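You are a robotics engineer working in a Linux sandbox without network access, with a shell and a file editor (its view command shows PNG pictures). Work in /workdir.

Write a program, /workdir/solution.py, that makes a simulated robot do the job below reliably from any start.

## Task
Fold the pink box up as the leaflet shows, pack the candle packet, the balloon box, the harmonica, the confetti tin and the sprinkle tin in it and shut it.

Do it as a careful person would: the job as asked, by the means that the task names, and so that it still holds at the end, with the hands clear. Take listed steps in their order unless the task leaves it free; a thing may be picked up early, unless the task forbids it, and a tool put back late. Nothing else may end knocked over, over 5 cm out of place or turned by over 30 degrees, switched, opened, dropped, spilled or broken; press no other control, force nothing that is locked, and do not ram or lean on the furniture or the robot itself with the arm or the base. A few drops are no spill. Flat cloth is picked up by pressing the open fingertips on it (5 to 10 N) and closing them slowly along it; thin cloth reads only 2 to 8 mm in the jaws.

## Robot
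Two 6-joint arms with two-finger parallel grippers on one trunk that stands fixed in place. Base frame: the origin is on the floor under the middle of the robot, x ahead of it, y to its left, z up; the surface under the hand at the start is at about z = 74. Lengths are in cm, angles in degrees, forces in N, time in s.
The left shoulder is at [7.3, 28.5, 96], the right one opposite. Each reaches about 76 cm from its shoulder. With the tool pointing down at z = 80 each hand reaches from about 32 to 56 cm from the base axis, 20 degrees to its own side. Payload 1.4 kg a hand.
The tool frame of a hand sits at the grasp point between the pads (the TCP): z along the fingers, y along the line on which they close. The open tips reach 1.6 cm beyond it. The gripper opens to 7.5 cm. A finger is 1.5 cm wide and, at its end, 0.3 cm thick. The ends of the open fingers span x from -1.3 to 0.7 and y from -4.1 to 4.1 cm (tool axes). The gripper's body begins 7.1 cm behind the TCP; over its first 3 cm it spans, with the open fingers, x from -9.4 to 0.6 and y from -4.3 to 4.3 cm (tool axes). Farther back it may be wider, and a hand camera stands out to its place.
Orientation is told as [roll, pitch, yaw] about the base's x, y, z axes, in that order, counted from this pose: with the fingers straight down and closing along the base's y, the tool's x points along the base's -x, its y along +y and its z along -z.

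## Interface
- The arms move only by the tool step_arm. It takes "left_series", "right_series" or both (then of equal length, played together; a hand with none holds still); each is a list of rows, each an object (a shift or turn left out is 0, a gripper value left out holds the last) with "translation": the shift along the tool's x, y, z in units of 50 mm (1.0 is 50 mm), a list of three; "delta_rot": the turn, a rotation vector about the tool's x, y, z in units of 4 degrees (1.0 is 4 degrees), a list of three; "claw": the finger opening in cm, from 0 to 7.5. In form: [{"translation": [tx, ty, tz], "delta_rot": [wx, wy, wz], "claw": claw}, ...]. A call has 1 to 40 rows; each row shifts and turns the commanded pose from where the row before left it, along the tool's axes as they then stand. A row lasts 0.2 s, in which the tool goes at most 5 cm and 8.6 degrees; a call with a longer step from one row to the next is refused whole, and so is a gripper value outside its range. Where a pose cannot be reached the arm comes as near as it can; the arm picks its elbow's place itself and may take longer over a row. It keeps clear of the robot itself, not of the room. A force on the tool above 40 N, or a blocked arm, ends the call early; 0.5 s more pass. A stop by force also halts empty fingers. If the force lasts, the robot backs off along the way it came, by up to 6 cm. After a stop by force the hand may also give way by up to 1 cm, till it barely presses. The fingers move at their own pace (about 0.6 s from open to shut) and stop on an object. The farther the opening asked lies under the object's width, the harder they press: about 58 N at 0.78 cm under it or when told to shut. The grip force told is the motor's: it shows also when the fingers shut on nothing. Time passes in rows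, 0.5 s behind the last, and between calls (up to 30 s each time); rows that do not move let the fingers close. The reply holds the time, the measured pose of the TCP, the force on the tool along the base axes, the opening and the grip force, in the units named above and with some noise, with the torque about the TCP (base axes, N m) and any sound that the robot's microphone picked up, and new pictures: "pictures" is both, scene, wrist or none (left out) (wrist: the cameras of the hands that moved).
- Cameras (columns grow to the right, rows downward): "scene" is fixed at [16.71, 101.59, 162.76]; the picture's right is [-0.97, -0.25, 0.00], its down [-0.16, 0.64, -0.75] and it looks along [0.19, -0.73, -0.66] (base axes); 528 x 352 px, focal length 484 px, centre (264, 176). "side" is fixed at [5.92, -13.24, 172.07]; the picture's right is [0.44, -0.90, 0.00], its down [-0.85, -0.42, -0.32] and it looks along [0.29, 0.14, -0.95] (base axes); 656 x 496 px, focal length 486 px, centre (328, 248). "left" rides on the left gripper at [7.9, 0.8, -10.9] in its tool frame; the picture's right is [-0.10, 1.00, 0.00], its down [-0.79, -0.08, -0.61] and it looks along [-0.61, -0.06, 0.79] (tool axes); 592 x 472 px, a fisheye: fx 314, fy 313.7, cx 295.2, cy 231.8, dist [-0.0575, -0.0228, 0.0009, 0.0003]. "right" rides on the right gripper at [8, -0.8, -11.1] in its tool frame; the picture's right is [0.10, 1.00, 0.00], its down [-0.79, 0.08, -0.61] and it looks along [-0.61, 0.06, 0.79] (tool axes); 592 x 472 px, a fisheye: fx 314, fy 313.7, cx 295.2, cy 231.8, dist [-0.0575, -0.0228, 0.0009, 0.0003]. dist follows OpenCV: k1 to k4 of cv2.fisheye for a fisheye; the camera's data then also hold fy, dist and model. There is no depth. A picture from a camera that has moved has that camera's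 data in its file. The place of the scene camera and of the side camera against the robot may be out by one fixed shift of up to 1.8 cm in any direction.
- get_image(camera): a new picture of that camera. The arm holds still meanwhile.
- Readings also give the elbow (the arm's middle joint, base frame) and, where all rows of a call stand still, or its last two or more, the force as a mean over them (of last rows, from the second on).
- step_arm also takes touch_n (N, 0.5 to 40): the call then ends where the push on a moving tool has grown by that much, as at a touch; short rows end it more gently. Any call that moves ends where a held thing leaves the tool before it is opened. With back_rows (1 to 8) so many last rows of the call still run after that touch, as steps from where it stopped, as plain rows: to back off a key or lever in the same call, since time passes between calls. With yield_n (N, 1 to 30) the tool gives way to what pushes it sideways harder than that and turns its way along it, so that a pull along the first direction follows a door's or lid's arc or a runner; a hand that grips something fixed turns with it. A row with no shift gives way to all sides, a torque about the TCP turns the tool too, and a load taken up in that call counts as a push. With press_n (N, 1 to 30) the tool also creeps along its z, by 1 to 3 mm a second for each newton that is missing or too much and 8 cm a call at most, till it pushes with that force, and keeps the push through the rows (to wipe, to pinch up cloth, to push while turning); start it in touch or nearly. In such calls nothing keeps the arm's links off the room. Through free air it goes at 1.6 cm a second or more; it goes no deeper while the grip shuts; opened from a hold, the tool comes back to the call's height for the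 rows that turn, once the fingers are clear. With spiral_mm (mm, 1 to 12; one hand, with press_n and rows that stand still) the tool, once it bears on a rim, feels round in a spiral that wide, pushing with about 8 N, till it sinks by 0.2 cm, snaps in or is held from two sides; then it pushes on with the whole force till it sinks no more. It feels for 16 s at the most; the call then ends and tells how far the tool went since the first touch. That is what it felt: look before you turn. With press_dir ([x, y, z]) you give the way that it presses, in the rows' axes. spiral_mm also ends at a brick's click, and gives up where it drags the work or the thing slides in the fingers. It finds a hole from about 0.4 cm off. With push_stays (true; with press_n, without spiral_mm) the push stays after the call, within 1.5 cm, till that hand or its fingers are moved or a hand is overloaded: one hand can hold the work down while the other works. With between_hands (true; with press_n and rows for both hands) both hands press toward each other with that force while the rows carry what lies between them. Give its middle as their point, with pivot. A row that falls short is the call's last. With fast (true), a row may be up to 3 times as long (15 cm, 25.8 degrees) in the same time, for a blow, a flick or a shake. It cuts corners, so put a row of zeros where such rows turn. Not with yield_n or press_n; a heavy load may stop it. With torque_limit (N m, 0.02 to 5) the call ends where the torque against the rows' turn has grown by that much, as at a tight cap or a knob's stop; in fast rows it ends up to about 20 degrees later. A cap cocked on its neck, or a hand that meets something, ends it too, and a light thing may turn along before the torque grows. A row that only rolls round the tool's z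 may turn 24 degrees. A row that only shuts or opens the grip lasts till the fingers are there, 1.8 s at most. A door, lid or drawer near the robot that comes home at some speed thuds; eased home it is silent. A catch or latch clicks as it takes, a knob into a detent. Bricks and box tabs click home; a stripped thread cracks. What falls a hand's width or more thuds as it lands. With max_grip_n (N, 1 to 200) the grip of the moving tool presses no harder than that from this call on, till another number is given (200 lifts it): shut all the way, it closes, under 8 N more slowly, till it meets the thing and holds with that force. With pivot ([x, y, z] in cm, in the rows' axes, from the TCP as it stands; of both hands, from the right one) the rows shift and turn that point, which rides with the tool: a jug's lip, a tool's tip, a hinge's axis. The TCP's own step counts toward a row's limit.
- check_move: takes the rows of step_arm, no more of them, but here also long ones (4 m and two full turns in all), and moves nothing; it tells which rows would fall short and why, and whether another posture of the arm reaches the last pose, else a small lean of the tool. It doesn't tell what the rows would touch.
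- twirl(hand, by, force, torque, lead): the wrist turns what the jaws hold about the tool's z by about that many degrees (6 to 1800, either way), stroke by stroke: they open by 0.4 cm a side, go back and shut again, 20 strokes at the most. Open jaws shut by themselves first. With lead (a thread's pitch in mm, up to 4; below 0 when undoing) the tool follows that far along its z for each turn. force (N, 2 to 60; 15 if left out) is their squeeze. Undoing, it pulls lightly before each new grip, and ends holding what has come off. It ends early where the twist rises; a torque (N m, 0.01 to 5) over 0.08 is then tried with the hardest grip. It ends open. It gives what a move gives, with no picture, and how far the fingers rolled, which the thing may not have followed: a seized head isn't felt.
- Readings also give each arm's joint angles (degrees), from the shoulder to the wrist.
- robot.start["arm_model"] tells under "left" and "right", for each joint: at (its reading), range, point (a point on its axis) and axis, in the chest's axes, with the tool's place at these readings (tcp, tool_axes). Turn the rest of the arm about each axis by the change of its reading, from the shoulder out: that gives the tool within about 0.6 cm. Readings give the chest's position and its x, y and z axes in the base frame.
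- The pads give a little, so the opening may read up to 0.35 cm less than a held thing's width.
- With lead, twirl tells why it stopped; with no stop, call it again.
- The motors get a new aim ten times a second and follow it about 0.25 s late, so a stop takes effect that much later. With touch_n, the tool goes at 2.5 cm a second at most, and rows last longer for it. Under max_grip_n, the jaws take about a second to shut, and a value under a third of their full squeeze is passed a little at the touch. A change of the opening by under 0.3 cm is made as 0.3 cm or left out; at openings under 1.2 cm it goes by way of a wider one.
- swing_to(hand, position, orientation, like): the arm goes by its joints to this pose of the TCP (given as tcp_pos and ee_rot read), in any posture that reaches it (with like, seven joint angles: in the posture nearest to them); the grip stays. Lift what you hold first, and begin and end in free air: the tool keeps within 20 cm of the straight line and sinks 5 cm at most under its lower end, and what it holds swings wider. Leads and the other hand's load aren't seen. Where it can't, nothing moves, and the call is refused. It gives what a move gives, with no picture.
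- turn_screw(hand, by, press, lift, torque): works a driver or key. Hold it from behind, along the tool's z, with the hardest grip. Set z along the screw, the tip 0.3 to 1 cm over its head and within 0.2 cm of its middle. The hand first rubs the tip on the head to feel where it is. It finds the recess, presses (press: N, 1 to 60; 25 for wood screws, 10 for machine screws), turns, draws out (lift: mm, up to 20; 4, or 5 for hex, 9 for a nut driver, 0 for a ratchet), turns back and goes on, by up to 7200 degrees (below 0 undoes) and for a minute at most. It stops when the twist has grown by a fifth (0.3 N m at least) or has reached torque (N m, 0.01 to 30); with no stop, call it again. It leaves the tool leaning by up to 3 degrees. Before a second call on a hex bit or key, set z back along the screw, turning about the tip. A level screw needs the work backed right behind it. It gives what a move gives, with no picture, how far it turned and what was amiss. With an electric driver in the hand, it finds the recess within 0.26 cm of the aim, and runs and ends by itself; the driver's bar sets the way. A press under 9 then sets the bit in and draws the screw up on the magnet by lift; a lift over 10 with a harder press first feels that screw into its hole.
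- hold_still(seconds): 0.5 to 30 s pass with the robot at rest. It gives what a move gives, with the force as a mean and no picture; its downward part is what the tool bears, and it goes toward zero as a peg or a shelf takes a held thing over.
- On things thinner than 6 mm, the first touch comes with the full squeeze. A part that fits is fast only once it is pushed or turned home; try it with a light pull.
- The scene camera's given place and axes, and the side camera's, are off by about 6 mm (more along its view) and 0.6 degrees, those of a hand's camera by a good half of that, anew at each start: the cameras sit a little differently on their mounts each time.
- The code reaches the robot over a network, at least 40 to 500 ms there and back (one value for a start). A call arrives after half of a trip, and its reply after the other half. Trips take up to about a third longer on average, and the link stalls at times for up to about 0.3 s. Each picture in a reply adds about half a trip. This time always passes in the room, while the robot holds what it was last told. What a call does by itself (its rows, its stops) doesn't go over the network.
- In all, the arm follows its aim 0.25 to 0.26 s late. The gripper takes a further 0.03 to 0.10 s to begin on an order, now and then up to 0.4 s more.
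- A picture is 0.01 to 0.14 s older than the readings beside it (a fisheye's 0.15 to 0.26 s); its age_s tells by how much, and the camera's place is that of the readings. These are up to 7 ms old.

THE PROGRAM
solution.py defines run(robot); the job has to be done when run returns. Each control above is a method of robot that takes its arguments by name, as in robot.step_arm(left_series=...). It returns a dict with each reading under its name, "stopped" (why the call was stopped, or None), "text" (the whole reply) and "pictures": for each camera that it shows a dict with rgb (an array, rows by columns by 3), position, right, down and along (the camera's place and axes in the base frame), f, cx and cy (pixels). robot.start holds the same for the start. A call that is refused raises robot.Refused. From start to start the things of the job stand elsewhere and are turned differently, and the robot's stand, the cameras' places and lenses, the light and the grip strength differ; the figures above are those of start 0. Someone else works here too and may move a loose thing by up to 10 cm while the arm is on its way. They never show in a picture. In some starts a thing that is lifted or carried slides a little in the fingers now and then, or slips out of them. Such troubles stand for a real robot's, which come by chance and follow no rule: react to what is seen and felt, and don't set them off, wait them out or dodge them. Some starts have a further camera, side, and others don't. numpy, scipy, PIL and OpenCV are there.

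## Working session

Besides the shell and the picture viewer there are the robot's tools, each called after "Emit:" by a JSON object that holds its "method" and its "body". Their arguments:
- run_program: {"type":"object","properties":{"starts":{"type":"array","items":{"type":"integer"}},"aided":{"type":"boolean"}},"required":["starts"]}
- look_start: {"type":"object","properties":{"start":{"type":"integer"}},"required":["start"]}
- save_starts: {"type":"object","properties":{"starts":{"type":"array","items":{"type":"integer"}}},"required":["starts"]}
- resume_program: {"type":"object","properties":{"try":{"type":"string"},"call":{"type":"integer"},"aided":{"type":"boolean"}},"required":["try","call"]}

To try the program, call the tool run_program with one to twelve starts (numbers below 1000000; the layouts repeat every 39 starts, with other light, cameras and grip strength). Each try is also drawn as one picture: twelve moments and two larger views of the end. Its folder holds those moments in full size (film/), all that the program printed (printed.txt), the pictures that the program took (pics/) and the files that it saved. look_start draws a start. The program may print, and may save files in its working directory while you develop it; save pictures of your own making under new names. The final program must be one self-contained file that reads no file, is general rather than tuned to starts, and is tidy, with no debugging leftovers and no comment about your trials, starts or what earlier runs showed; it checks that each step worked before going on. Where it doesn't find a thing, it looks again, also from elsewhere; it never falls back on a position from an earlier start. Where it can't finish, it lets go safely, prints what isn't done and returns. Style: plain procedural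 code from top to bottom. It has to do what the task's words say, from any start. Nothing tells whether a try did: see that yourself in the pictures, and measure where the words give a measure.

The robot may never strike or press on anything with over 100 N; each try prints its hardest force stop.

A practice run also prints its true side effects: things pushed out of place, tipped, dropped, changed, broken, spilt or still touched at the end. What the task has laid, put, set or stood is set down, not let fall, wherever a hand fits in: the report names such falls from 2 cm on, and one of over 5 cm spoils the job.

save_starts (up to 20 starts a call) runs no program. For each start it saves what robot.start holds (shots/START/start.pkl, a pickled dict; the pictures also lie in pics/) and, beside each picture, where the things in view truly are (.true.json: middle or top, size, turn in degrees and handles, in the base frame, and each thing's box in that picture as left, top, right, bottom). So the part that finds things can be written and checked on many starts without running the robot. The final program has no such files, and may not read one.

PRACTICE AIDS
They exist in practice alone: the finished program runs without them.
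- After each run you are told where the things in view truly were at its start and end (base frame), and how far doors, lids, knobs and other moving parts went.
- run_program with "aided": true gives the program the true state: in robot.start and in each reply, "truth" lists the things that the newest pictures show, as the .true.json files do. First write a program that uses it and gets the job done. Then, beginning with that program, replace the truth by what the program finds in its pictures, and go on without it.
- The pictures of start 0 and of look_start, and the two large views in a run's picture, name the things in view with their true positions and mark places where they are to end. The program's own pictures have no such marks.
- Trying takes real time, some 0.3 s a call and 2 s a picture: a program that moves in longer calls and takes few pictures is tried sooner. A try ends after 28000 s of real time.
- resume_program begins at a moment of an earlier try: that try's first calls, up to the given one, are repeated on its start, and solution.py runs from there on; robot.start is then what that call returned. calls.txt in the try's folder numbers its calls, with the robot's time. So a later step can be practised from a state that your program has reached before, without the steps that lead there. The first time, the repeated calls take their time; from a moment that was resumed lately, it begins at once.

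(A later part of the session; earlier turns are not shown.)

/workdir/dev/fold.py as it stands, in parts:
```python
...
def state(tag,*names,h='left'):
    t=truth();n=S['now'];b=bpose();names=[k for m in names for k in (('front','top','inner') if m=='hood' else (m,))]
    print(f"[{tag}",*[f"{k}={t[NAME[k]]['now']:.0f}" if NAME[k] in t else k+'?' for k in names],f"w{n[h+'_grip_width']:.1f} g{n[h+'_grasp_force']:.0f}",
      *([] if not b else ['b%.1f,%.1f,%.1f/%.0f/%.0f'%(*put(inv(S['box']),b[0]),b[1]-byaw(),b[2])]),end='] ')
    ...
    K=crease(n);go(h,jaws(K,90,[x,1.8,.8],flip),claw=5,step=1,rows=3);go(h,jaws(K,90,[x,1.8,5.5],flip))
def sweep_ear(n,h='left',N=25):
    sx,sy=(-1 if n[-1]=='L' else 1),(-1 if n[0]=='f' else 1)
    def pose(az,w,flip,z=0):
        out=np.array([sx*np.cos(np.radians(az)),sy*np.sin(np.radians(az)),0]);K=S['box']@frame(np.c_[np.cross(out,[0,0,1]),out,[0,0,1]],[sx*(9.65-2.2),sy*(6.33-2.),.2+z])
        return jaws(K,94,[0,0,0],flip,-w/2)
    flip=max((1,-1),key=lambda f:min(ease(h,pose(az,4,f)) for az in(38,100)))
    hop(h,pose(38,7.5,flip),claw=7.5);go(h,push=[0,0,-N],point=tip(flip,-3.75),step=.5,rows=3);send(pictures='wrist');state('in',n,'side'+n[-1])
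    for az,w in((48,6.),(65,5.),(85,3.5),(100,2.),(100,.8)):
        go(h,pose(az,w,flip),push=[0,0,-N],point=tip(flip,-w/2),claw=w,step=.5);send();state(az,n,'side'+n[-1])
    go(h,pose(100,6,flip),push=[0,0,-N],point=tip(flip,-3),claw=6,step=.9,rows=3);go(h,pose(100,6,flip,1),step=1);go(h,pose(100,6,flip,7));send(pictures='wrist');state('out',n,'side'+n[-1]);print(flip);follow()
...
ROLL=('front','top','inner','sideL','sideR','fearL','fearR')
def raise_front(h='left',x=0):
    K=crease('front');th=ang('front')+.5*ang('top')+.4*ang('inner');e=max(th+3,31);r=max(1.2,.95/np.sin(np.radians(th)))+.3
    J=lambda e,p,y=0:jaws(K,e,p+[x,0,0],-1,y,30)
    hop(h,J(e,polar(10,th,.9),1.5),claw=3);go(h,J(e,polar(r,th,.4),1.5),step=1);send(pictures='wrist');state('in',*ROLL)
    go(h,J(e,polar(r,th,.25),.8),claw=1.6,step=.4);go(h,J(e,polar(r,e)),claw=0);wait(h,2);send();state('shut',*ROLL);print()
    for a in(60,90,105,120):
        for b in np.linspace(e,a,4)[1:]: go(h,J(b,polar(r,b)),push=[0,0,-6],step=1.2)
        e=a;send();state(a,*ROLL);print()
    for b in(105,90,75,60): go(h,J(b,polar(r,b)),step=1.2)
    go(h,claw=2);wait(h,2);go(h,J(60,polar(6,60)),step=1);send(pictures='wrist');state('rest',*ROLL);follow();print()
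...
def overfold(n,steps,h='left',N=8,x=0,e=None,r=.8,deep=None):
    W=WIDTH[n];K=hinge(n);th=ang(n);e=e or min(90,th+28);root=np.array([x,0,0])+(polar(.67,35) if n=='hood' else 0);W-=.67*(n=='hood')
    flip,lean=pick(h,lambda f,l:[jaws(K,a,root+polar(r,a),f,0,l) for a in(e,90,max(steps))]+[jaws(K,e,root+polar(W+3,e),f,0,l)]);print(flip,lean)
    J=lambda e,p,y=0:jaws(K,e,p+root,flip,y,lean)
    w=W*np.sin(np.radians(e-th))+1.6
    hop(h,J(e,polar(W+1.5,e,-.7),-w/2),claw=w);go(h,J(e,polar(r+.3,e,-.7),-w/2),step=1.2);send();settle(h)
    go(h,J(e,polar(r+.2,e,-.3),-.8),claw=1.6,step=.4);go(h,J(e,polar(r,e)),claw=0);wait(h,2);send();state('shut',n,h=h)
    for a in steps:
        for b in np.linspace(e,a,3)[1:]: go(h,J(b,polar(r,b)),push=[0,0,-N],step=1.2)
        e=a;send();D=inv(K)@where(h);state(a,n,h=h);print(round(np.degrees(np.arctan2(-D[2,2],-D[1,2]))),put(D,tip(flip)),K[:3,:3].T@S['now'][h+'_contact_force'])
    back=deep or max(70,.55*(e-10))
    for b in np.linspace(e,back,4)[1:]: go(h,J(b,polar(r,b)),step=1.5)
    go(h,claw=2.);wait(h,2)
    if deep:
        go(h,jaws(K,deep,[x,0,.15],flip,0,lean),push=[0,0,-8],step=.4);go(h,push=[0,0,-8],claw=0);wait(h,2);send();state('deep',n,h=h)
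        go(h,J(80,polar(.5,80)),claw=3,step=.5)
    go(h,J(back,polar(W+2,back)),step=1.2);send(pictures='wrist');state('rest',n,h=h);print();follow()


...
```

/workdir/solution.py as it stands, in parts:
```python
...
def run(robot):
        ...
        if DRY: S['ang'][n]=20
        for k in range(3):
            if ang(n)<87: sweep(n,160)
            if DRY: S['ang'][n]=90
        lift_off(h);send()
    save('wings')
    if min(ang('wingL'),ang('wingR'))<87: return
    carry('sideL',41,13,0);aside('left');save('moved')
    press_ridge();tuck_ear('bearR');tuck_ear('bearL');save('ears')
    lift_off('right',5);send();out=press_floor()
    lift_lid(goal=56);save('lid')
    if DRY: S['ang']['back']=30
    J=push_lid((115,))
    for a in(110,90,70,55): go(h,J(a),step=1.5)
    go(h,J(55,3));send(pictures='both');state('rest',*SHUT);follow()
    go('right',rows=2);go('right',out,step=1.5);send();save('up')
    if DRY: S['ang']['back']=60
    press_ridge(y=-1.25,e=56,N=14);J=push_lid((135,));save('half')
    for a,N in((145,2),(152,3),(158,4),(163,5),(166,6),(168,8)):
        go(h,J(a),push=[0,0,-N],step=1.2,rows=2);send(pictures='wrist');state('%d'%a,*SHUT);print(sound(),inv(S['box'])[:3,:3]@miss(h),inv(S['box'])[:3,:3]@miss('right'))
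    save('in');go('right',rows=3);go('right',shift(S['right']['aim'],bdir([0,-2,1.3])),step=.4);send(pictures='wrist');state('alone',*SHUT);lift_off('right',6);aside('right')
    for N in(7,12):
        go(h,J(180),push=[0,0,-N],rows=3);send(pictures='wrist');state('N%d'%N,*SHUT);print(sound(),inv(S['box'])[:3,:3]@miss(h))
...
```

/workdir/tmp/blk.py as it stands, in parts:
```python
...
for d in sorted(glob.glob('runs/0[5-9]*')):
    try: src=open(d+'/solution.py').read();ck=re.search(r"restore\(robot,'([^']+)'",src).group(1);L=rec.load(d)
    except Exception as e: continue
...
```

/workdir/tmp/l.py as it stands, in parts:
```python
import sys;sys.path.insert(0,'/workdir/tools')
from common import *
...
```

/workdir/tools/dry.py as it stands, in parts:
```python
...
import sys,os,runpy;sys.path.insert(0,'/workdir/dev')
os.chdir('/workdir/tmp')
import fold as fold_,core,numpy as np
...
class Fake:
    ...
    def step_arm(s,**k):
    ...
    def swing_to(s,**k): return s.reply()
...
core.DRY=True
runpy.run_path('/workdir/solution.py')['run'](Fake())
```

```bash
mkdir -p /workdir/src && cd /workdir/src && cat > 1_arm.py <<'E'
"""Folds the pink mailer box from its flat blank, packs five party things into it and shuts it.

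Lengths are in cm, angles in degrees, forces in N; poses are 4 x 4 matrices.
The box's frame lies under the middle of its floor, with x along the front wall and y toward the lid.
"""
import cv2
import numpy as np
from scipy.ndimage import map_coordinates
from scipy.optimize import least_squares
from scipy.spatial.transform import Rotation

HANDS = ('left', 'right')
SIGN = {'left': -1, 'right': 1}
TABLE = 74.0

robot = None
arm = {hand: {} for hand in HANDS}      # calibration, aim and queued rows of each arm
world = {'angles': {}, 'shots': []}     # the latest reply and all that has been seen


class Trouble(Exception):
    """A move or a look went wrong; the step may be tried again."""


class Unfinished(Exception):
    """A step could not be done."""


# ---------------------------------------------------------------- geometry

def sin(a):
    return np.sin(np.radians(a))


def cos(a):
    return np.cos(np.radians(a))


def atan(y, x):
    return np.degrees(np.arctan2(y, x))


def rx(a):
    return np.array([[1, 0, 0], [0, cos(a), -sin(a)], [0, sin(a), cos(a)]])


def ry(a):
    return np.array([[cos(a), 0, sin(a)], [0, 1, 0], [-sin(a), 0, cos(a)]])


def rz(a):
    return np.array([[cos(a), -sin(a), 0], [sin(a), cos(a), 0], [0, 0, 1]])


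def turn(vector):
    return Rotation.from_rotvec(np.radians(vector)).as_matrix()


def rotvec(R):
    return np.degrees(Rotation.from_matrix(R).as_rotvec())


def frame(R=np.eye(3), p=(0, 0, 0)):
    T = np.eye(4)
    T[:3, :3], T[:3, 3] = R, p
    return T


def inv(T):
    return frame(T[:3, :3].T, -T[:3, :3].T @ T[:3, 3])


def put(T, points):
    return np.asarray(points, float) @ T[:3, :3].T + T[:3, 3]


def shift(T, by):
    return frame(T[:3, :3], T[:3, 3] + by)


def at(R, place, point=(0, 0, 1.6)):
    """The pose with axes R that has its own point (the fingertips) at a place."""
    return frame(R, np.asarray(place, float) - R @ np.asarray(point, float))


def gap(A, B):
    return np.linalg.norm(A[:3, 3] - B[:3, 3]), np.linalg.norm(rotvec(A[:3, :3].T @ B[:3, :3]))


def blend(A, B, s, about=(0, 0, 1.6)):
    R = A[:3, :3] @ turn(s * rotvec(A[:3, :3].T @ B[:3, :3]))
    return at(R, (1 - s) * put(A, about) + s * put(B, about), about)


def yaw_of(T):
    return atan(T[1, 0], T[0, 0])


# ---------------------------------------------------------------- the arms

DOWN = np.diag([-1., 1., -1.])
FLANGE = np.array([[0, 0, 1.], [0, 1, 0], [-1, 0, 0]])
LIMITS = np.array([[-148, 173], [-88, 118], [2, 175], [-88, 88], [2, 178], [-118, 118.]])
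STIFFNESS = np.radians([80, 80, 80, 10, 10, 10.])       # N m per degree
PLAY = np.array([.25, .75, .45, .38, .4, .4])           # how far friction lets a joint trail
BACKLASH = np.array([-.15, -.05, 0, 0, -.05, -.05])
MOST_SAG = 12.5

# Forearm, wrist and hand as balls (x, y, z, radius); the last two are the fingers.
BALLS = [np.array([(x, 0, 5 + x / 24, 4.) for x in np.linspace(2, 24.5, 7)]),
         np.array([(7.4, 0, 5, 4.3), (3.5, 0, 3, 3.8), (7.4, 0, 0, 4.2)]),
         np.array([(-4.4, 0, -13, 3.5), (-4.4, 0, -10, 3.5),
                   *[(x, y, -8.5, 2.2) for x in (-7.5, -4.4, -1.3) for y in (-3, 3)],
                   (8, 0, -11.5, 2.5), (4, 0, -12, 1.5), (-2, 0, -4.5, 2.5), (-.7, 0, -1.5, 1.3)])]
RADII = np.concatenate([b[:, 3] for b in BALLS])


def other(hand):
    return HANDS[hand == 'left']


def shoulder(hand):
    return np.array([6., -30. * SIGN[hand], 96.])


def bearing(hand, place):
    return atan(place[1] - shoulder(hand)[1], place[0] - shoulder(hand)[0])


def links(hand, q):
    """Frames of forearm, wrist and tool, and a point on and the axis of each joint."""
    g = SIGN[hand]
    A = rz(g * q[0])
    B = A @ ry(q[1])
    C = B @ ry(q[2] - 90)
    D = C @ ry(q[3])
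    E = D @ rz(-g * (q[4] - 90))
    F = E @ rx(g * q[5])
    p2 = shoulder(hand) + A @ [2, 0, 0]
    p3 = p2 + B @ [0, 0, 26.4]
    p4 = p3 + C @ [24.5, 0, 6.]
    p5 = p4 + D @ [7.4, 0, 0]
    frames = [frame(C, p3), frame(D, p4), frame(F @ FLANGE, p5 + F @ [16.63, 0, -4.4])]
    axes = np.array([[0, 0, g], A[:, 1], A[:, 1], A[:, 1], -g * D[:, 2], g * E[:, 0]])
    return frames, np.array([shoulder(hand), p2, p3, p4, p5, p5]), axes


def pose_of(hand, q):
    return links(hand, q)[0][2]


def joints_of(hand, T):
    """Joint angles for a tool pose, or None where it is too far."""
    g = SIGN[hand]
    F = T[:3, :3] @ FLANGE.T
    wrist = T[:3, 3] - F @ [16.63, 0, -4.4] - shoulder(hand)
    swing = atan(wrist[1], wrist[0])
    G = rz(-swing) @ F
    side = np.degrees(np.arcsin(np.clip(G[1, 0], -1, 1)))
    pitch = (atan(-G[2, 0], G[0, 0]) + 100) % 360 - 100
    X = (ry(pitch) @ rz(side)).T @ G
    u = np.hypot(wrist[0], wrist[1]) - 2 - 7.4 * cos(pitch)
    v = wrist[2] + 7.4 * sin(pitch)
    upper, fore = 26.4, np.hypot(24.5, 6)
    c = (u * u + v * v - upper ** 2 - fore ** 2) / (2 * upper * fore)
    if abs(c) > 1:
        return None
    elbow = np.degrees(np.arccos(c))
    q2 = atan(u, v) - atan(fore * sin(elbow), upper + fore * c)
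    q3 = elbow + atan(6, 24.5)
    return np.array([g * swing, q2, q3, pitch - q2 - q3 + 90, 90 - g * side, g * atan(X[2, 1], X[1, 1])])


def margin(q):
    return -99 if q is None else float(np.min(np.minimum(q - LIMITS[:, 0], LIMITS[:, 1] - q)))


def balls(hand, q):
    return np.concatenate([put(T, b[:, :3]) for T, b in zip(links(hand, q)[0], BALLS)])


def clearance(hand, q):
    """Room between an arm and the other one."""
    A, B = balls(hand, q), balls(other(hand), joints_of(other(hand), arm[other(hand)]['aim']))
    return float((np.linalg.norm(A[:, None] - B[None], axis=2) - RADII[:, None] - RADII).min())


def ease(hand, T):
    """How comfortably a hand takes a pose: below 0 it cannot, from 15 on it is at ease."""
    q = joints_of(hand, T)
    if q is None:
        return -99
    b = balls(hand, q)
    return min(15, margin(q), q[2] - 25, 3 * clearance(hand, q),
               6 * ((b[7:, 0] - RADII[7:]).min() - 17), 10 * ((b[:-2, 2] - RADII[:-2]).min() - TABLE - .3))


def choose(hand, poses, leans=(0, 15, 30, 38, -15, -30)):
    """The flip and lean of the hand at which all of poses(flip, lean) are easiest."""
    ways = [(flip, lean) for flip in (1, -1) for lean in leans]
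    return max(ways, key=lambda way: min(ease(hand, T) for T in poses(*way)) - abs(way[1]) / 10)


def tool(heading, lean=0, tilt=0, spin=0):
    return rz(heading) @ ry(-lean) @ rx(tilt) @ rz(spin) @ DOWN


def read_joints(hand):
    now = world['now']
    roll, pitch, yaw = now[hand + '_ee_rot']
    q = joints_of(hand, frame(rz(yaw) @ ry(pitch) @ rx(roll) @ DOWN, now[hand + '_tcp_pos']))
    coarse = np.delete(np.array(now[hand + '_joint angles'], float), 2)
    return q if q is not None and np.abs(q - coarse).max() < .5 else coarse


def true_joints(hand):
    return read_joints(hand) + arm[hand]['offset'] + BACKLASH * arm[hand]['way']


def where(hand):
    return pose_of(hand, true_joints(hand))


def opening(hand):
    return world['now'][hand + '_grip_width']


def friction(q):
    return np.array([.25, .42 + .45 * max(0, sin(q[1])), .45, .38, .4, .4])


def sag(hand, q, force, point):
    """The joints' deflection while a point of the tool exerts a force."""
    frames, points, axes = links(hand, q)
    return (axes * np.cross(put(frames[2], point) - points, force)).sum(1) / 100 / STIFFNESS


# ---------------------------------------------------------------- moving

def row_between(A, B):
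    D = inv(A) @ B
    return {'translation': (D[:3, 3] / 5).tolist(), 'delta_rot': (rotvec(D[:3, :3]) / 4).tolist()}


def rows_between(A, B, least=1):
    distance, angle = gap(A, B)
    count = max(least, int(max(distance / 4.9, angle / 8.4)) + 1)
    way = [blend(A, B, s, (0, 0, 0)) for s in np.linspace(0, 1, count + 1)]
    return [row_between(a, b) for a, b in zip(way, way[1:])]


def row_pose(row):
    return frame(turn(4 * np.array(row['delta_rot'])), 5 * np.array(row['translation']))


def still():
    return {'translation': [0., 0., 0.], 'delta_rot': [0., 0., 0.]}


def rest_here(hand):
    """Takes the place where the arm stands as its command."""
    arm[hand].update(command=pose_of(hand, read_joints(hand)), aim=where(hand), sag=np.zeros(6), lead=np.zeros(6), rows=[])


def sync(hand):
    """Gives the arm a command that is known exactly."""
    q = read_joints(hand)
    T = pose_of(hand, q)
    rest_here(hand)
    try:
        world['now'] = robot.swing_to(hand=hand, position=T[:3, 3].tolist(), like=np.insert(q, 2, 0).tolist(),
                                      orientation=Rotation.from_matrix(T[:3, :3] @ DOWN).as_euler('xyz', degrees=True).tolist())
    except robot.Refused:
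        pass


def go(hand, T=None, push=(0, 0, 0), point=(0, 0, 1.6), claw=None, step=3., rows=1, joint=False, more=0):
    """Queues rows that take a hand to T, where a point of it exerts the force push (None: the same as before).

    The joints are soft, so the command leads each one by its friction and by its sag under that force.
    In steps under 2 cm the fingers move along with the rows, else they start at once.
    """
    a = arm[hand]
    A = a['aim']
    T = A if T is None else T
    qa, qb = joints_of(hand, A), joints_of(hand, T)
    if margin(qb) < 0 or qa is None:
        raise Trouble(f'the {hand} hand cannot reach its aim')
    sag0, claw0, last = a['sag'], a['claw'], qa + a['sag']
    sag1 = more + (sag0 if push is None else sag(hand, qb, np.asarray(push, float), point))
    sag1 = sag1 / max(1, np.abs(sag1).max() / MOST_SAG)

    def between(s):
        return pose_of(hand, qa + (qb - qa) * s) if joint else blend(A, T, s)

    fine = [between(s) for s in np.linspace(0, 1, 9)]
    longest = max(max(d / step, t / 5.5) for d, t in map(gap, fine, fine[1:]))
    count = max(rows, int(np.ceil(8 * longest)), int(np.ceil(np.abs(sag1 - sag0).max() / 2.5)))
    shares = [i / count for i in range(1, count + 1)]
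    if step >= 2 and count >= 3:
        shares[-1:] = [1 - .4 / count, 1 - .1 / count, 1]
    for s in shares:
        q = joints_of(hand, between(s))
        if margin(q) < 0:
            raise Trouble(f'the {hand} hand cannot pass on its way')
        q = q + sag0 + (sag1 - sag0) * s
        a['lead'] = np.clip(a['lead'] + 6 * (q - last), -PLAY, PLAY)
        command = pose_of(hand, q - a['offset'] + a['lead'] / PLAY * (friction(q) - BACKLASH))
        a['rows'] += rows_between(a['command'], command)
        a['command'], last = command, q
        if claw is not None:
            a['rows'][-1]['claw'] = a['claw'] = float(np.clip(claw if step >= 2 else claw0 + (claw - claw0) * s, 0, 7.5))
    a.update(aim=T, sag=sag1, way=a['lead'] / PLAY)


def wait(hand, rows=1):
    arm[hand]['rows'] += [still() for _ in range(rows)]


def rejoin(hand, done, left):
    """Rows that lead back into a series which ended early."""
    command = arm[hand]['command']
    for row in left[::-1]:
        command = command @ inv(row_pose(row))
    rows = rows_between(pose_of(hand, read_joints(hand)), command, 4)
    claws = [row['claw'] for row in done if 'claw' in row]
    if claws:
        rows[-1]['claw'] = claws[-1]
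    return rows + left


def send(rest=1, **options):
    """Plays the queued rows of both hands."""
    queue = {hand: arm[hand]['rows'] for hand in HANDS if arm[hand]['rows']}
    for hand in HANDS:
        arm[hand]['rows'] = []
    for _ in range(12):
        if not queue:
            return
        count = max(map(len, queue.values())) + rest
        queue = {hand: rows + [still()] * (count - len(rows)) for hand, rows in queue.items()}
        try:
            world['now'] = robot.step_arm(**{hand + '_series': rows[:40] for hand, rows in queue.items()}, **options)
        except robot.Refused as why:
            raise Trouble(f'a move was refused: {why}')
        world['heard'] += str(world['now'].get('heard') or '')
        why = world['now']['stopped'] or next((str(v) for k, v in world['now'].items() if 'out of reach' in k), None)
        if not why:
            queue, rest = {hand: rows[40:] for hand, rows in queue.items() if count > 40}, 0
        elif 'left the tool' in why and not world.get('carrying'):
            done = int(why.split()[3])
            for hand in HANDS:
                if hand in queue or np.abs(arm[hand]['sag']).max() > .3:
                    queue[hand] = rejoin(hand, queue.get(hand, [])[:done], queue.get(hand, [])[done:])
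                else:
                    rest_here(hand)
        else:
            raise Trouble(why)
    raise Trouble('a move kept ending early')


def settle(hand):
    """Corrects each joint by its reading till the free fingertips are where they were sent."""
    send()
    a = arm[hand]
    for _ in range(3):
        if np.linalg.norm(put(where(hand), [0, 0, 1.6]) - put(a['aim'], [0, 0, 1.6])) < .15:
            return
        q, error, command = read_joints(hand), lack(hand), joints_of(hand, a['command'])
        if command is None:
            return
        large = np.abs(error) > [.08, .12, .12, .25, .25, .3]
        way = np.where(large, np.sign(error), a['way'])
        better = np.where((command - q) * error > 0, command + error, q + error + way * friction(q))
        T = pose_of(hand, np.where(large, better, command))
        a.update(rows=rows_between(a['command'], T), command=T, way=way, lead=way * PLAY)
        send()


def lack(hand):
    return joints_of(hand, arm[hand]['aim']) - true_joints(hand)


def above(hand, T, rise):
    """T raised, leaning outward as far as the reach needs."""
    heading, place = bearing(hand, T[:3, 3]), put(T, [0, 0, 1.6]) + [0, 0, rise]
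    for lean in range(0, 60, 3):
        U = at(rz(heading) @ ry(-lean) @ rz(-heading) @ T[:3, :3], place)
        q = joints_of(hand, U)
        if margin(q) > 3 and q[2] > 35:
            return U
    return shift(T, [0, 0, rise])


def lift_off(hand, rise=8):
    """Unloads a hand and raises it."""
    go(hand, step=1, rows=2)
    go(hand, above(hand, arm[hand]['aim'], rise))


def route(hand, T, claw=None):
    """Goes to T by the joints, bending the way round the other arm if need be."""
    qa, qb = joints_of(hand, arm[hand]['aim']), joints_of(hand, T)
    if qa is None or margin(qb) < 0:
        raise Trouble(f'the {hand} hand cannot reach its aim')
    ways = []
    for bend in (0, 5, 10, 15):
        way = [qa + (qb - qa) * s - np.eye(6)[0] * bend * min(1, 3 * s, 3 - 3 * s) for s in np.linspace(0, 1, 10)]
        ways.append((min(2.5, *[clearance(hand, q) for q in way[1:-1]]) - bend / 100, bend, way))
    _, bend, way = max(ways)
    for q in way[3::3] if bend else way[-1:]:
        go(hand, pose_of(hand, q), claw=claw, joint=True)


def hover(hand, T, claw=None, height=6.):
    """Brings a hand over the pose T, passing high enough over the box."""
    A = arm[hand]['aim']
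    card = card_points()
    for level in np.arange(max(TABLE + 9, T[2, 3] + height), TABLE + 26, 3.):
        start, end = above(hand, A, level - A[2, 3]) if level > A[2, 3] + .5 else A, above(hand, T, level - T[2, 3])
        qa, qb = joints_of(hand, start), joints_of(hand, end)
        if qa is None or qb is None or min(room_over(card, hand, qa + (qb - qa) * s) for s in np.linspace(.1, .9, 9)) > .5:
            break
    if start is not A:
        go(hand, start)
    route(hand, end, claw)
    if level > T[2, 3] + height + 3:
        go(hand, above(hand, T, height))
    send()


def room_over(points, hand, q):
    """Room between a hand, its open fingers included, and some points."""
    tips = put(pose_of(hand, q), [(0, y, z) for y in (-4, 0, 4) for z in (.6, -2)])
    centres, radii = np.r_[balls(hand, q)[7:], tips], np.r_[RADII[7:], np.ones(6)]
    return float((np.linalg.norm(centres[:, None] - points[None], axis=2) - radii[:, None]).min())


def aside(hand):
    """Takes a hand out of the other one's way."""
    place = np.array([32, -38 * SIGN[hand], TABLE + 18])
    hover(hand, frame(tool(bearing(hand, place)), place), height=0)


def recover():
    """Lets go and raises both hands after a move that went wrong."""
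    world['carrying'] = False
    for hand in HANDS:
        rest_here(hand)
    for hand in HANDS:
        try:
            if arm[hand]['aim'][2, 3] < TABLE + 12:
                go(hand, claw=min(7.5, opening(hand) + 1.5))
                wait(hand, 2)
                go(hand, above(hand, arm[hand]['aim'], 8), step=1.5)
                send(max_grip_n=200)
        except Trouble:
            rest_here(hand)
        sync(hand)


def insist(what, done, action, tries=4):
    """Repeats an action till a look shows that it has worked."""
    for attempt in range(tries + 1):
        try:
            if done():
                return
            if attempt < tries:
                action()
        except Trouble as why:
            print(f'{what}: {why}')
            recover()
    raise Unfinished(what)
E
cat > 2_model.py <<'E'


# ---------------------------------------------------------------- the box

THICK = .26
WALL = 3.92


def mirrored(half):
    return half + [(-x, y) for x, y in half[::-1]]


# Each panel of the flat blank: the panel it hangs on, a point and the direction of its crease, its outline.
PANELS = {
    'base': (None, (0, 0), (1, 0), mirrored([(9.65, -6.65), (9.65, 6.65)])),
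    'front': ('base', (0, -6.65), (-1, 0), mirrored([(9.75, -6.65), (9.75, -10.57)])),
    'top': ('front', (0, -10.57), (-1, 0), mirrored([(9.35, -10.57), (9.35, -11.24)])),
    'inner': ('top', (0, -11.24), (-1, 0),
              mirrored([(9.3, -11.24), (9.1, -14.95), (7.1, -14.95), (6.9, -15.28), (3.8, -15.28), (3.6, -14.95)])),
    'back': ('base', (0, 6.65), (1, 0), mirrored([(9.55, 6.65), (9.55, 10.57)])),
    'lid': ('back', (0, 10.57), (1, 0), mirrored([(9.1, 10.57), (9.1, 22.89)])),
    'flap': ('lid', (0, 22.89), (1, 0), mirrored([(8.45, 22.89), (7.35, 25.9)]))}
for sx, end in ((-1, 'L'), (1, 'R')):
    for name, parent, point, axis, outline in (
            ('side', 'base', (sx * 9.65, 0), (0, -sx), [(9.65, -6.33), (13.55, -6.33), (13.55, 6.33), (9.65, 6.33)]),
            ('front ear', 'side' + end, (sx * 11.6, -6.33), (-1, 0),
             [(9.95, -6.33), (9.95, -11.25), (12.4, -11.25), (13.35, -9.4), (13.35, -6.33)]),
            ('back ear', 'side' + end, (sx * 11.6, 6.33), (1, 0), [(9.9, 6.33), (13.3, 6.33), (13.3, 8.9), (12.3, 10.85), (9.9, 10.85)]),
            ('wing', 'lid', (sx * 9.22, 17.5), (0, -sx), [(9.1, 11.1), (10.2, 11.7), (11.3, 13.), (12.1, 14.7), (12.1, 21.05), (9.1, 22.2)])):
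        PANELS[name + end] = (parent, point, axis, [(sx * x, y) for x, y in outline])


def angle(name):
    """How far a crease is folded; the hood is the wall top and the inner wall taken as one panel."""
    if name == 'hood':
        _, y, z = polar(.67, angle('top')) + polar(3.71, angle('top') + angle('inner'))
        return atan(z, y)
    return world['angles'].get(name, 0.)


def folded(angles):
    """For each panel the pose that takes it from the flat blank to its place, in the box's frame."""
    poses = {'base': np.eye(4)}
    for name, (parent, point, axis, _) in list(PANELS.items())[1:]:
        pivot = (*point, THICK / 2)
        poses[name] = poses[parent] @ at(turn(np.array([*axis, 0]) * angles.get(name, 0.)), pivot, pivot)
    return poses


def crease(name, along=0.):
    """Frame of a crease: x along it, y out along the unfolded panel, z toward the inside."""
    parent, point, axis, _ = PANELS['top' if name == 'hood' else name]
    axes = np.c_[[*axis, 0.], [-axis[1], axis[0], 0], [0, 0, 1]]
    return world['box'] @ folded(world['angles'])[parent] @ frame(axes, [*point, THICK / 2]) @ frame(p=[along, 0, 0])


def polar(radius, degrees, off=0.):
    """A point of a crease's cross-section; off is its distance from the outer face of a panel at that angle."""
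    return np.array([0, radius * cos(degrees) + off * sin(degrees), radius * sin(degrees) - off * cos(degrees)])


def outline_points(outline, spacing):
    """Points round an outline, anticlockwise, and its direction at each."""
    corners = np.array(outline)
    if cv2.contourArea(corners.astype(np.float32), oriented=True) < 0:
        corners = corners[::-1]
    points, directions = [], []
    for a, b in zip(corners, np.roll(corners, -1, 0)):
        length = np.linalg.norm(b - a)
        count = max(1, int(length / spacing))
        points += [a + (b - a) * (i + .5) / count for i in range(count)]
        directions += [(b - a) / length] * count
    return np.array(points), np.array(directions)


def at_height(points, z):
    return np.c_[points, np.full(len(points), z)]


def card_points(box=None):
    """Points all over the box as it now stands."""
    points = []
    for name, T in folded(world['angles']).items():
        rim = outline_points(PANELS[name][3], 1.2)[0]
        shares = (1, .66, .33) if name == 'lid' else (1,)
        points += [put(T, at_height(rim.mean(0) + s * (rim - rim.mean(0)), THICK)) for s in shares]
    return put(world['box'] if box is None else box, np.concatenate(points))
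E
```

```text
(no output)
```

```bash
cd /workdir/src && cat > 3_see.py <<'E'


# ---------------------------------------------------------------- seeing

SEEN_TIPS = np.array([[.62, -3.9, 1.55], [.62, 3.9, 1.55]])
RIMS = {name: outline_points(panel[3], .45) for name, panel in PANELS.items()}


def project(picture, camera, points):
    x, y, z = np.moveaxis(put(inv(camera), points), -1, 0)
    if picture.get('model') == 'fisheye':
        radius = np.hypot(x, y) + 1e-9
        t = np.minimum(np.arctan2(radius, z), 1.45)
        scale = t * np.polyval([*picture['dist'][::-1], 1], t * t) / radius
    else:
        scale = 1 / np.maximum(z, 1e-3)
    return np.stack([picture['cx'] + picture['f'] * x * scale,
                     picture['cy'] + picture.get('fy', picture['f']) * y * scale], -1)


def camera_of(picture):
    u, _, v = np.linalg.svd(np.array([picture['right'], picture['down'], picture['along']], float).T)
    return frame(u @ v, picture['position'])


def eye(hand):
    return where(hand) @ arm[hand]['mount']


def take(camera):
    picture = robot.get_image(camera=camera)['pictures'][camera]
    smooth = cv2.GaussianBlur(picture['rgb'].astype(np.float32), (0, 0), .8)
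    return {**picture, 'pink': smooth[..., 0] - smooth[..., 1]}


def silhouette(picture, camera, poses):
    mask = np.zeros(picture['rgb'].shape[:2], np.uint8)
    for name, (rim, _) in RIMS.items():
        for z in (0, THICK / 2, THICK):
            pixels = project(picture, camera, put(poses[name], at_height(rim, z)))
            cv2.fillPoly(mask, [np.round(pixels * 16).astype(np.int32)], 1, shift=4)
    return mask


def find_edges(picture, camera, angles, width):
    """Points of the model's silhouette, each with the pink edge found across it and the normal there."""
    poses = folded(angles)
    mask, found = silhouette(picture, camera, poses), []
    for name, (rim, along) in RIMS.items():
        points, outward = at_height(rim, THICK), at_height(along[:, ::-1] * [1, -1], 0)
        viewer = put(inv(poses[name]), camera[:3, 3])
        points[(((viewer - points) * outward).sum(1) > 0) == (viewer[2] > 0), 2] = 0.
        pixels = project(picture, camera, put(poses[name], points))
        tangent = project(picture, camera, put(poses[name], points + .1 * at_height(along, 0))) - pixels
        normal = tangent[:, ::-1] * [1, -1] / (np.linalg.norm(tangent, axis=1)[:, None] + 1e-9)
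        ahead, behind = (np.maximum(*[map_coordinates(mask, (pixels + side * d * normal).T[::-1], order=0, cval=1) for d in (3, 6)])
                         for side in (1, -1))
        normal[ahead > behind] *= -1
        steps = np.arange(-width - 4, width + 4.01, .5)
        across = pixels[:, None] + steps[None, :, None] * normal[:, None]
        value = map_coordinates(picture['pink'], [across[..., 1], across[..., 0]], order=1)
        drop = (value[:, :-4] - value[:, 4:])[:, 5:-5]
        i, k = np.arange(len(rim)), np.clip(drop.argmax(1), 1, drop.shape[1] - 2)
        bend = np.minimum(drop[i, k - 1] - 2 * drop[i, k] + drop[i, k + 1], -1e-3)
        offset = steps[k + 7] + .5 * np.clip(.5 * (drop[i, k - 1] - drop[i, k + 1]) / bend, -1, 1)
        good = (ahead != behind) & (value[i, k + 1] > 15) & (value[i, k + 13] < -10)
        if good.any():
            found.append((name, points[good], (pixels + offset[:, None] * normal)[good], normal[good]))
    return found


def misfit(picture, camera, angles, found):
    poses = folded(angles)
    return np.concatenate([np.zeros(0)] + [((project(picture, camera, put(poses[name], points)) - pixels) * normal).sum(1)
                                           for name, points, pixels, normal in found])


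def fit_camera(picture, camera, widths=(25, 20, 12, 6, 4, 3)):
    """The camera's pose in the box's frame that lays the model's silhouette on the picture."""
    def moved(x):
        return frame(turn(x[3:]) @ camera[:3, :3], camera[:3, 3] + x[:3])

    x, angles = np.zeros(6), world['angles']
    for width in widths:
        found = find_edges(picture, moved(x), angles, width)
        x = least_squares(lambda x: np.r_[misfit(picture, moved(x), angles, found), x / [1, 1, 1, 2, 2, 2]],
                          x, loss='soft_l1', f_scale=width / 6).x
    return moved(x), found, misfit(picture, moved(x), angles, found)


def tip_pixels(picture, hand):
    """Where the tips of the open fingers show in their own camera."""
    bright, tips = cv2.GaussianBlur(picture['rgb'].astype(np.float32).max(2), (0, 0), .7), []
    for x, y in np.round(project(picture, arm[hand]['given mount'], SEEN_TIPS)).astype(int):
        patch = cv2.resize(bright[y - 24:y + 40, x - 32:x + 32], None, fx=4, fy=4, interpolation=cv2.INTER_CUBIC)
        dark = patch < (np.percentile(patch[200:], 15) + np.median(patch[:120])) / 2
        count, labels, stats, _ = cv2.connectedComponentsWithStats(dark.astype(np.uint8))
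        if count < 2:
            return None
        v, u = np.nonzero(labels == 1 + stats[1:, 4].argmax())
        top = v < v.min() + 12
        tips.append([x - 32.5 + (u[top].mean() + .5) / 4, y - 24.5 + (v[top].mean() + .5) / 4])
    return np.array(tips)


def calibrate():
    """Fits the joints' offsets, the cameras' mounts and the places of the box to all survey pictures."""
    def unpack(x):
        arms = {hand: (part[:6], arm[hand]['given mount'] @ frame(turn(part[9:]), part[6:9]))
                for hand, part in zip(HANDS, x[:24].reshape(2, 12))}
        return arms, [T @ frame(rz(yaw), [dx, dy, 0]) for T, (dx, dy, yaw) in zip(world['places'], x[24:].reshape(-1, 3))]

    def errors(x):
        arms, places = unpack(x)
        parts = [x[:24] / np.tile([2, 2, 2, 2, 2, 3, .3, .3, .3, .4, .4, .4], 2), x[24:] / 10]
        for hand, place, q, points, pixels, normal in world['shots']:
            camera = inv(places[place]) @ pose_of(hand, q + arms[hand][0]) @ arms[hand][1]
            parts.append(((project(arm[hand]['lens'], camera, points) - pixels) * normal).sum(1) / 6)
        for hand in HANDS:
            if arm[hand]['tips']:
                parts.append((project(arm[hand]['lens'], arms[hand][1], SEEN_TIPS) - np.median(arm[hand]['tips'], 0)).ravel() / .7)
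        return np.concatenate(parts)

    arms, world['places'] = unpack(least_squares(errors, np.zeros(24 + 3 * len(world['places']))).x)
    world['box'] = world['places'][-1]
    for hand in HANDS:
        a = arm[hand]
        q = joints_of(hand, a['aim']) - a['offset']
        a['offset'], a['mount'] = arms[hand]
        a['aim'] = pose_of(hand, q + a['offset'])


VIEWS = [(2, 3, 14, 0, 0, 0), (0, 0, 9, 10, 25, 55), (3, 8, 10, 30, -25, -55),
         (0, -5, 8, 0, -25, 50), (2, 2, 9, 35, 20, -20), (-3, 3, 9, 5, 10, -65)]


def survey(hand, views=VIEWS):
    """Pictures the box from several postures and calibrates the arm on it."""
    for x, y, z, lean, tilt, spin in views:
        place = put(world['box'], [x, y, z])
        out = (place - shoulder(hand)) * [1, 1, 0]
        place -= out * (1 - np.clip(np.linalg.norm(out), 28, 50) / np.linalg.norm(out))
        poses = [frame(tool(bearing(hand, place), more, tilt, spin), place) for more in range(lean, 60, 5)]
        pose = next((T for T in poses if ease(hand, T) > 6), None)
        if pose is None:
            continue
        route(hand, pose, 7.5)
        send(rest=2)
        picture = take(hand)
        tips = tip_pixels(picture, hand)
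        if tips is not None:
            arm[hand]['tips'].append(tips)
        _, found, error = fit_camera(picture, inv(world['box']) @ eye(hand))
        if len(error) > 70 and np.sqrt(np.mean(error ** 2)) < 1.1:
            poses = folded(world['angles'])
            points = np.concatenate([put(poses[name], points) for name, points, _, _ in found])
            pixels, normal = (np.concatenate([edge[k] for edge in found]) for k in (2, 3))
            world['shots'].append((hand, len(world['places']) - 1, true_joints(hand) - arm[hand]['offset'],
                                   points[::2], pixels[::2], normal[::2]))
            calibrate()
    aside(hand)


def begin():
    world.update(now=robot.start, heard='')
    for hand in HANDS:
        picture = robot.start['pictures'][hand]
        mount = inv(pose_of(hand, read_joints(hand))) @ camera_of(picture)
        arm[hand].update({'offset': np.zeros(6), 'way': np.zeros(6), 'claw': opening(hand), 'mount': mount, 'given mount': mount, 'tips': [],
                          'lens': {key: value for key, value in picture.items() if key != 'rgb'}})
    for hand in HANDS:
        sync(hand)
E
cat > 4_fold.py <<'E'


# ---------------------------------------------------------------- folding with one hand

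WIDTH = {'sideL': 3.9, 'sideR': 3.9, 'wingL': 2.88, 'wingR': 2.88, 'flap': 3., 'hood': 4.38}


def tip(flip, y=0.):
    return np.array([-.2, y * flip, 1.6])


def jaws(K, rise, place, flip, y=0., lean=0.):
    """Pose with the jaws across the crease K and a fingertip at a place of its cross-section.

    The hand stands at the angle rise over the unfolded panel and leans along the crease by lean;
    y picks the fingertip: half the opening, negative for the inner one.
    """
    return K @ at(rx(rise - 90) @ ry(lean) @ rz(90 - 90 * flip) @ DOWN, place, tip(flip, y))


def corner(lean):
    """How much deeper than its middle the lower corner of a leaning fingertip lies."""
    return .85 * sin(abs(lean))


def come(hand, pose, claw, *panels, height=6.):
    """Hovers over pose(), which follows the box, looks, and comes down to it."""
    for _ in range(3):
        first = pose()
        hover(hand, first, claw, height)
        look(hand, *panels)
        if gap(first, pose())[0] < 2:
            break
    go(hand, shift(pose(), [0, 0, 1]))
    go(hand, pose(), step=.6)


def pin(K, flip, rise, claw, depth, z=.07, force=0., pull=0., step=.9, rows=1, grip=True):
    """Queues a pose of the left hand in which its inner fingertip presses the card at a depth behind the crease."""
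    go('left', jaws(K, rise, [0, -depth, z], flip, -claw / 2), push=K[:3, :3] @ [0, -pull, -force], point=tip(flip, -claw / 2),
       claw=claw if grip else None, step=step, rows=rows)


def prise(name, flip, hard):
    """Gets a flat panel's edge off the table: the jaws squeeze it toward the crease and roll."""
    K, claw = crease(name), WIDTH[name] + 1.7
    pin(K, flip, 86.5, claw, .9, z=1)
    settle('left')
    pin(K, flip, 86.5, claw, .9, step=.5)
    pin(K, flip, 86.5, claw, .9, force=26, step=.5, rows=4)
    send()
    pin(K, flip, 86.5, claw - .9, .6, force=26, step=2, grip=False)
    go('left', push=None, claw=0)
    send(rest=4, max_grip_n=16 if hard else 12)
    rise = 116 if hard or name == 'hood' else 106
    pin(K, flip, rise, opening('left'), .6, force=26, step=.4, grip=False)
    arm['left']['claw'] = opening('left')
    pin(K, flip, rise, claw, .6, z=1.5, step=1)
    pin(K, flip, 90, 7.5, 2.4, z=2.5, step=2)
    send()
    go('left', rows=1)
    send(max_grip_n=200, rest=0)


def stroke(name, flip, peak):
    """Bends a raised panel further: the inner fingertip pins the card while the outer pad carries the edge round.

    The pad keeps the same spot on the edge all the way, since it would jam in sliding. Returns the angle aimed at.
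    """
    K, width, start = crease(name), WIDTH[name], angle(name)
    steep = start > 55 and peak > 115
    over = .9 if steep else width * sin(start)
    lead = .25 if 18 < start and not steep else 0
    depth = 5.2 if steep else min(6.8 - width * cos(start), 3.5 if width < 3.5 else 3.)
    force = 26 if width > 3.5 else 24

    def touch(a):
        c = over - lead * min(1, (a - start) / 50)
        _, y, z = polar(width, a) + [0, depth - .3, -.27]
        rise = 90 + atan(z, y) - np.degrees(np.arcsin(min(c / np.hypot(y, z), 1)))
        if a < rise:
            return rise, np.sqrt(max(y * y + z * z - c * c, 0)) - .15
        _, y, z = polar(width - c, a) + [0, depth - .3, 0]
        return 90 + atan(z, y), np.hypot(y, z) - .15

    top = start
    while top < (peak if start > 18 else start + min(42, 28 + start)):
        rise, claw = touch(top + 1)
        if rise > 125 or margin(joints_of('left', jaws(K, rise, [0, -depth, 0], flip, -claw / 2))) < 3:
            break
        top += 1
    wide = min(7.5, width * cos(start) + depth + .7 + steep)
    pin(K, flip, 88, wide, depth, z=1.5, step=2)
    pin(K, flip, 88, wide, depth, step=.5)
    pin(K, flip, 88, wide, depth, force=force, step=.5, rows=4)
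    send()
    if steep:
        pin(K, flip, touch(start)[0], wide, depth, force=force)
    else:
        pin(K, flip, 88, depth - .45 + width * cos(start), depth, force=force, pull=3, step=.5, rows=2)
    for a in np.linspace(start, top, max(3, int((top - start) / 15)) + 1)[1:]:
        load = np.interp(a, (75, 120), (force, 17)) if peak > 115 else force
        pin(K, flip, *touch(a), depth, force=load, pull=np.interp(a, (100, 160), (4, 0)))
    if top > 150:
        claw = touch(180)[1]
        for rise, z in ((90, .2), (87, .1), (86.5, .05)):
            go('left', jaws(K, rise, [0, -depth, z], flip, -claw / 2), push=[0, 0, -20], point=tip(flip), claw=claw, step=.9, rows=2)
    for a in np.arange(top, 95, -22)[1:]:
        pin(K, flip, *touch(a), depth, force=load)
    pin(K, flip, touch(min(top, 110))[0], 7.5, depth, force=load, rows=4)
    pin(K, flip, 90, 7.5, depth, z=1.5, step=1)
    pin(K, flip, 90, 7.5, depth, z=2.5, step=2)
    send()
    return top


def best_flip(name):
    return choose('left', lambda flip, _: [jaws(crease(name), rise, [0, -1, 0], flip) for rise in (88, 118)], (0,))[0]


def bend(name, peak, goal):
    """Bends a panel of the flat blank up, stroke by stroke, till it rests at the angle goal."""
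    flip = best_flip(name)

    def ready():
        return jaws(crease(name), 90, [0, -2.4, 2.5], flip, -3.75)

    def done():
        if gap(arm['left']['aim'], ready())[0] > 3.5:
            come('left', ready, 7.5, name, height=4)
            send()
        look('left', name)
        return angle(name) >= goal

    def action():
        if angle(name) < 4:
            prise(name, flip, angle(name) >= 2.5)
        else:
            stroke(name, flip, peak)

    insist(f'folding the {name}', done, action, tries=14)
    lift_off('left', 5)


def carry(name, box):
    """Slides the box to another place, holding it by a raised side."""
    def grip(flip, y=0., z=.6, K=None):
        return jaws(crease(name) if K is None else K, 90, [0, y, z], flip)

    there = box @ inv(world['box']) @ crease(name)
    flip, _ = choose('left', lambda flip, _: [grip(flip), grip(flip, K=there)], (0,))
    slant = np.clip(3.2 * cos(angle(name)) + .5, 0, 2.3)
    come('left', lambda: grip(flip, slant), 5.6, name)
    go('left', grip(flip, min(slant, .4)), claw=1.6, step=.4)
    go('left', grip(flip), claw=0)
    wait('left', 2)
    send()
    if not .05 < opening('left') < 1:
        raise Trouble('the side is not between the fingers')
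    world['box'] = box
    go('left', grip(flip), push=[0, 0, -1], step=1.5)
    go('left', grip(flip, max(slant - .5, 0), .8), claw=5, step=1, rows=3)
    go('left', grip(flip, max(slant - .5, 0), 7))
    send()
    look('left', name)


def bring(name, x, y, yaw=0.):
    """Puts the box at a place unless it is there already."""
    box = frame(rz(yaw), [x, y, TABLE])
    insist('moving the box', lambda: gap(box, world['box'])[0] < 2 and gap(box, world['box'])[1] < 6, lambda: carry(name, box))


def sweep_ear(end):
    """Swings a front ear in: one fingertip pins the floor near its corner and the other goes round it."""
    sx, name = (-1 if end == 'L' else 1), 'front ear' + end

    def pose(heading, claw, flip, z=0.):
        out = np.array([sx * cos(heading), -sin(heading), 0])
        K = world['box'] @ frame(np.c_[np.cross(out, [0, 0, 1]), out, [0, 0, 1]], [sx * 7.45, -4.33, .2 + z])
        return jaws(K, 94, [0, 0, 0], flip, -claw / 2)

    flip, _ = choose('left', lambda flip, _: [pose(heading, 4, flip) for heading in (38, 100)], (0,))
    come('left', lambda: pose(38, 7.5, flip), 7.5, name, 'side' + end)
    go('left', push=[0, 0, -25], point=tip(flip, -3.75), step=.5, rows=3)
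    send()
    for heading, claw in ((48, 6.), (65, 5.), (85, 3.5), (100, 2.), (100, .8)):
        go('left', pose(heading, claw, flip), push=[0, 0, -25], point=tip(flip, -claw / 2), claw=claw, step=.5)
    send()
    go('left', pose(100, 6, flip), push=[0, 0, -25], point=tip(flip, -3), claw=6, step=.9, rows=3)
    go('left', pose(100, 6, flip, 1), step=1)
    go('left', pose(100, 6, flip, 7))
    send()
    look('left', name, 'side' + end)


# ---------------------------------------------------------------- the front wall, with both hands

HOOD = ('front', 'top', 'inner')
CORNERS = ('sideL', 'sideR', 'front earL', 'front earR')
FRONT_FLIP, FRONT_LEAN = -1, 30


def swing(hand, K, pose, point, goal, force, skew, stride=18):
    """Pushes a panel round its crease; pose(a) puts the finger on it at angle a, and the push grows while the panel lags."""
    def spoke(T):
        return put(inv(K) @ T, point)[1:]

    grid = np.arange(goal - 160, goal + 40, 5.)
    table = np.degrees(np.unwrap([np.arctan2(*spoke(pose(a))[::-1]) for a in grid]))

    def reached():
        return float(np.interp((atan(*spoke(where(hand))[::-1]) - table[20] + 180) % 360 - 180 + table[20], table, grid))

    now, push = reached(), force / 2
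    for k in range(18):
        aim = min(goal, now + (stride if k else stride / 2))
        direction = polar(-push * np.tan(np.radians(skew(now))), np.interp((now + aim) / 2, grid, table), -push)
        go(hand, pose(aim), push=K[:3, :3] @ direction, point=point, step=.6, rows=4)
        send()
        now = reached()
        if now > goal - 4:
            break
        lag = 1.5 * np.radians(aim - now) * np.hypot(*spoke(where(hand)))
        push = float(np.clip(push + (0 if k else force / 2) + np.clip(lag, -.7, 1.3), 0, 14))
    return now


def anchor():
    """The left hand pins the back of the floor."""
    def pose(flip, lean):
        return jaws(world['box'] @ frame(rz(180), [0, 4.5, THICK]), 118, [0, 0, .15], flip, 0, lean)

    way = choose('left', lambda flip, lean: [pose(flip, lean)], (20, 30))
    come('left', lambda: pose(*way), 0, *HOOD)
    go('left', push=[0, 0, -22], step=.5, rows=3)
    send()


def front_jaws(rise, y, z, claw, side=1):
    """Pose of the right hand with its outer (side 1) or inner fingertip at a place before the front crease."""
    return jaws(crease('front'), rise, np.r_[0, y, z] + polar(corner(FRONT_LEAN), rise), FRONT_FLIP, side * claw / 2, FRONT_LEAN)


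def front_step(rise, y, z, pull=0., lift=0., claw=7.5, side=1, **options):
    go('right', front_jaws(rise, y, z, claw, side), push=crease('front')[:3, :3] @ [0, -pull, lift],
       point=tip(FRONT_FLIP, side * claw / 2), claw=claw, step=.6, **options)


def raise_front():
    """The right hand's outer finger lifts the front wall, then holds it upright while the inner one pins the floor."""
    come('right', lambda: front_jaws(58, 7.4, 1., 7.5), 7.5, *HOOD)
    K = crease('front')
    front_step(58, 5.6, .25)
    settle('right')
    front_step(58, 4.3, .15)
    front_step(58, 4.3, .15, pull=5)
    send()
    swing('right', K, lambda a: front_jaws(58 + a / 4, *polar(4.2, a)[1:], 7.5), tip(FRONT_FLIP, 3.75), 82, 4.5, lambda a: 45 + a / 6)
    for a in (55, 28):
        front_step(58 + a / 4, *polar(4.3, a + 2)[1:])
    extra = np.zeros(6)
    for rise, y, z, pull, lift, claw in ((66, 4.2, .7, 0, 0, 7.5), (70, 2.3, .7, 0, 0, 7.5), (82, 1.9, 1.1, 3, 1.5, 7.5),
                                         (90, 1., 1.3, 5, 1, 6.4), (91, .05, 1., 6, 0, 5.4), (91, .05, .3, 6, 0, 5.4)):
        front_step(rise, y, z, pull, lift, claw, more=extra)
        send()
        extra = extra + .6 * lack('right')
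    front_step(91, -5.35, .13, 6, -22, 5.4, -1, more=extra, rows=4)
    front_step(91, -5.35, .13, 0, -22, 5.4, -1, rows=2)
    send()


def stand_near_side():
    """Stands the near side upright, so that its ear snaps under the wall top."""
    def pose(y, z=2.):
        return jaws(crease('sideL', 3.5), 90, [0, y, z], 1, 0, 45)

    come('left', lambda: pose(1.8), 4.6, *HOOD, *CORNERS)
    settle('left')
    go('left', pose(-1.9), claw=3.6, step=.4, push=crease('sideL')[:3, :3] @ [0, -2, 0])
    wait('left', 2)
    go('left', pose(.6, 2.5), claw=4, step=.6)
    go('left', pose(1., 7))
    send()


def stand_far_side():
    """Stands the far side upright likewise, with one fingertip on the floor."""
    def pose(claw, z=.13):
        return jaws(crease('sideR', -2.5), 92, [0, -4.2, z + corner(30)], -1, -claw / 2, -30)

    def press(claw, pull=0., **options):
        go('left', pose(claw), push=crease('sideR')[:3, :3] @ [0, -pull, -22], point=tip(-1, -claw / 2), claw=claw, **options)

    come('left', lambda: pose(7.5, 1), 7.5, *HOOD, *CORNERS)
    settle('left')
    go('left', pose(7.5), step=.5)
    press(7.5, step=.5, rows=4)
    press(4.3, 3, step=.4)
    send()
    press(7.5, 3, step=.8, rows=3)
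    lift_off('left')
    send()


def roll_hood():
    """The left fingertip rolls the inner wall over the ears, till the right hand's inner finger can take it."""
    K = crease('front') @ frame(p=[-6, -.15, 4.1])

    def pose(a, rise=None, by=(0, 0, 0)):
        place = polar(np.interp(a, (130, 170), (3.3, 2.9)), a) + by
        return jaws(K, rise or np.interp(a, (130, 180, 265), (152, 145, 139)), place, -1, 0, -3)

    go('left', pose(110, 152, [0, -5, 4]), claw=0, joint=True)
    go('left', pose(118, 152, [0, 0, 1.3]), step=1.5)
    settle('left')
    go('left', pose(125, 152), step=.5)
    send()
    return swing('left', K, pose, tip(-1), 255, 5, lambda a: max(10, 165 - a), stride=16)


def squeeze_front():
    """The right hand takes the inner wall over from the left one, closes it on the front wall and wipes it down."""
    go('left', push=None, more=-.45 * arm['left']['sag'], rows=3)
    send()
    for claw in (5.4, 3.2):
        front_step(90, .1, .7, claw=claw, rows=4)
        send()
    lift_off('left', 7)
    send()
    for claw in (2.4, 1.7, 1.2, .9):
        front_step(90, .1, .7, claw=claw, rows=2)
    send()
    go('right', claw=0)
    wait('right', 3)
    send(max_grip_n=10)
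    for force in (14, 26):
        go('right', push=[0, 0, -force], rows=4)
    send()
    go('right', rows=3)
    go('right', claw=2.5)
    wait('right', 3)
    lift_off('right', 7)
    send(max_grip_n=200)


def press_home():
    """Presses the top of the front wall till the tabs click into their slots."""
    def pose(flip, z=0.):
        return jaws(crease('front') @ frame(rz(90), [0, -.45, WALL + .1]), 90, [0, 0, z], flip)

    flip, _ = choose('left', lambda flip, _: [pose(flip)], (0,))
    come('left', lambda: pose(flip, .6), 0, *HOOD)
    settle('left')
    go('left', pose(flip), step=.3)
    for force in (10, 20, 30):
        go('left', push=[0, 0, -force], rows=4)
    send()
    lift_off('left')
    send()


def lock_front():
    anchor()
    raise_front()
    lift_off('left')
    stand_near_side()
    stand_far_side()
    look('left', *HOOD, *CORNERS)
    roll_hood()
    squeeze_front()
    aside('right')
    press_home()
    look('left', *HOOD, *CORNERS)


# ---------------------------------------------------------------- the back wall and the lid

def press_ridge(y=-.69, rise=60, force=20):
    """The right hand pins the box by the top of its front wall."""
    def pose(flip, lean, z=0.):
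        return jaws(crease('front') @ frame(p=[0, y, WALL + .3]), rise, polar(corner(lean), rise) + [0, 0, z], flip, 0, lean)

    flip, lean = choose('right', lambda flip, lean: [pose(flip, lean)])
    come('right', lambda: pose(flip, lean, .5), 0)
    settle('right')
    go('right', pose(flip, lean), step=.3)
    go('right', push=[0, 0, -force], point=tip(flip), rows=4)
    send()


def press_floor():
    """The right hand pins the box by its floor. Returns the pose by which it leaves again."""
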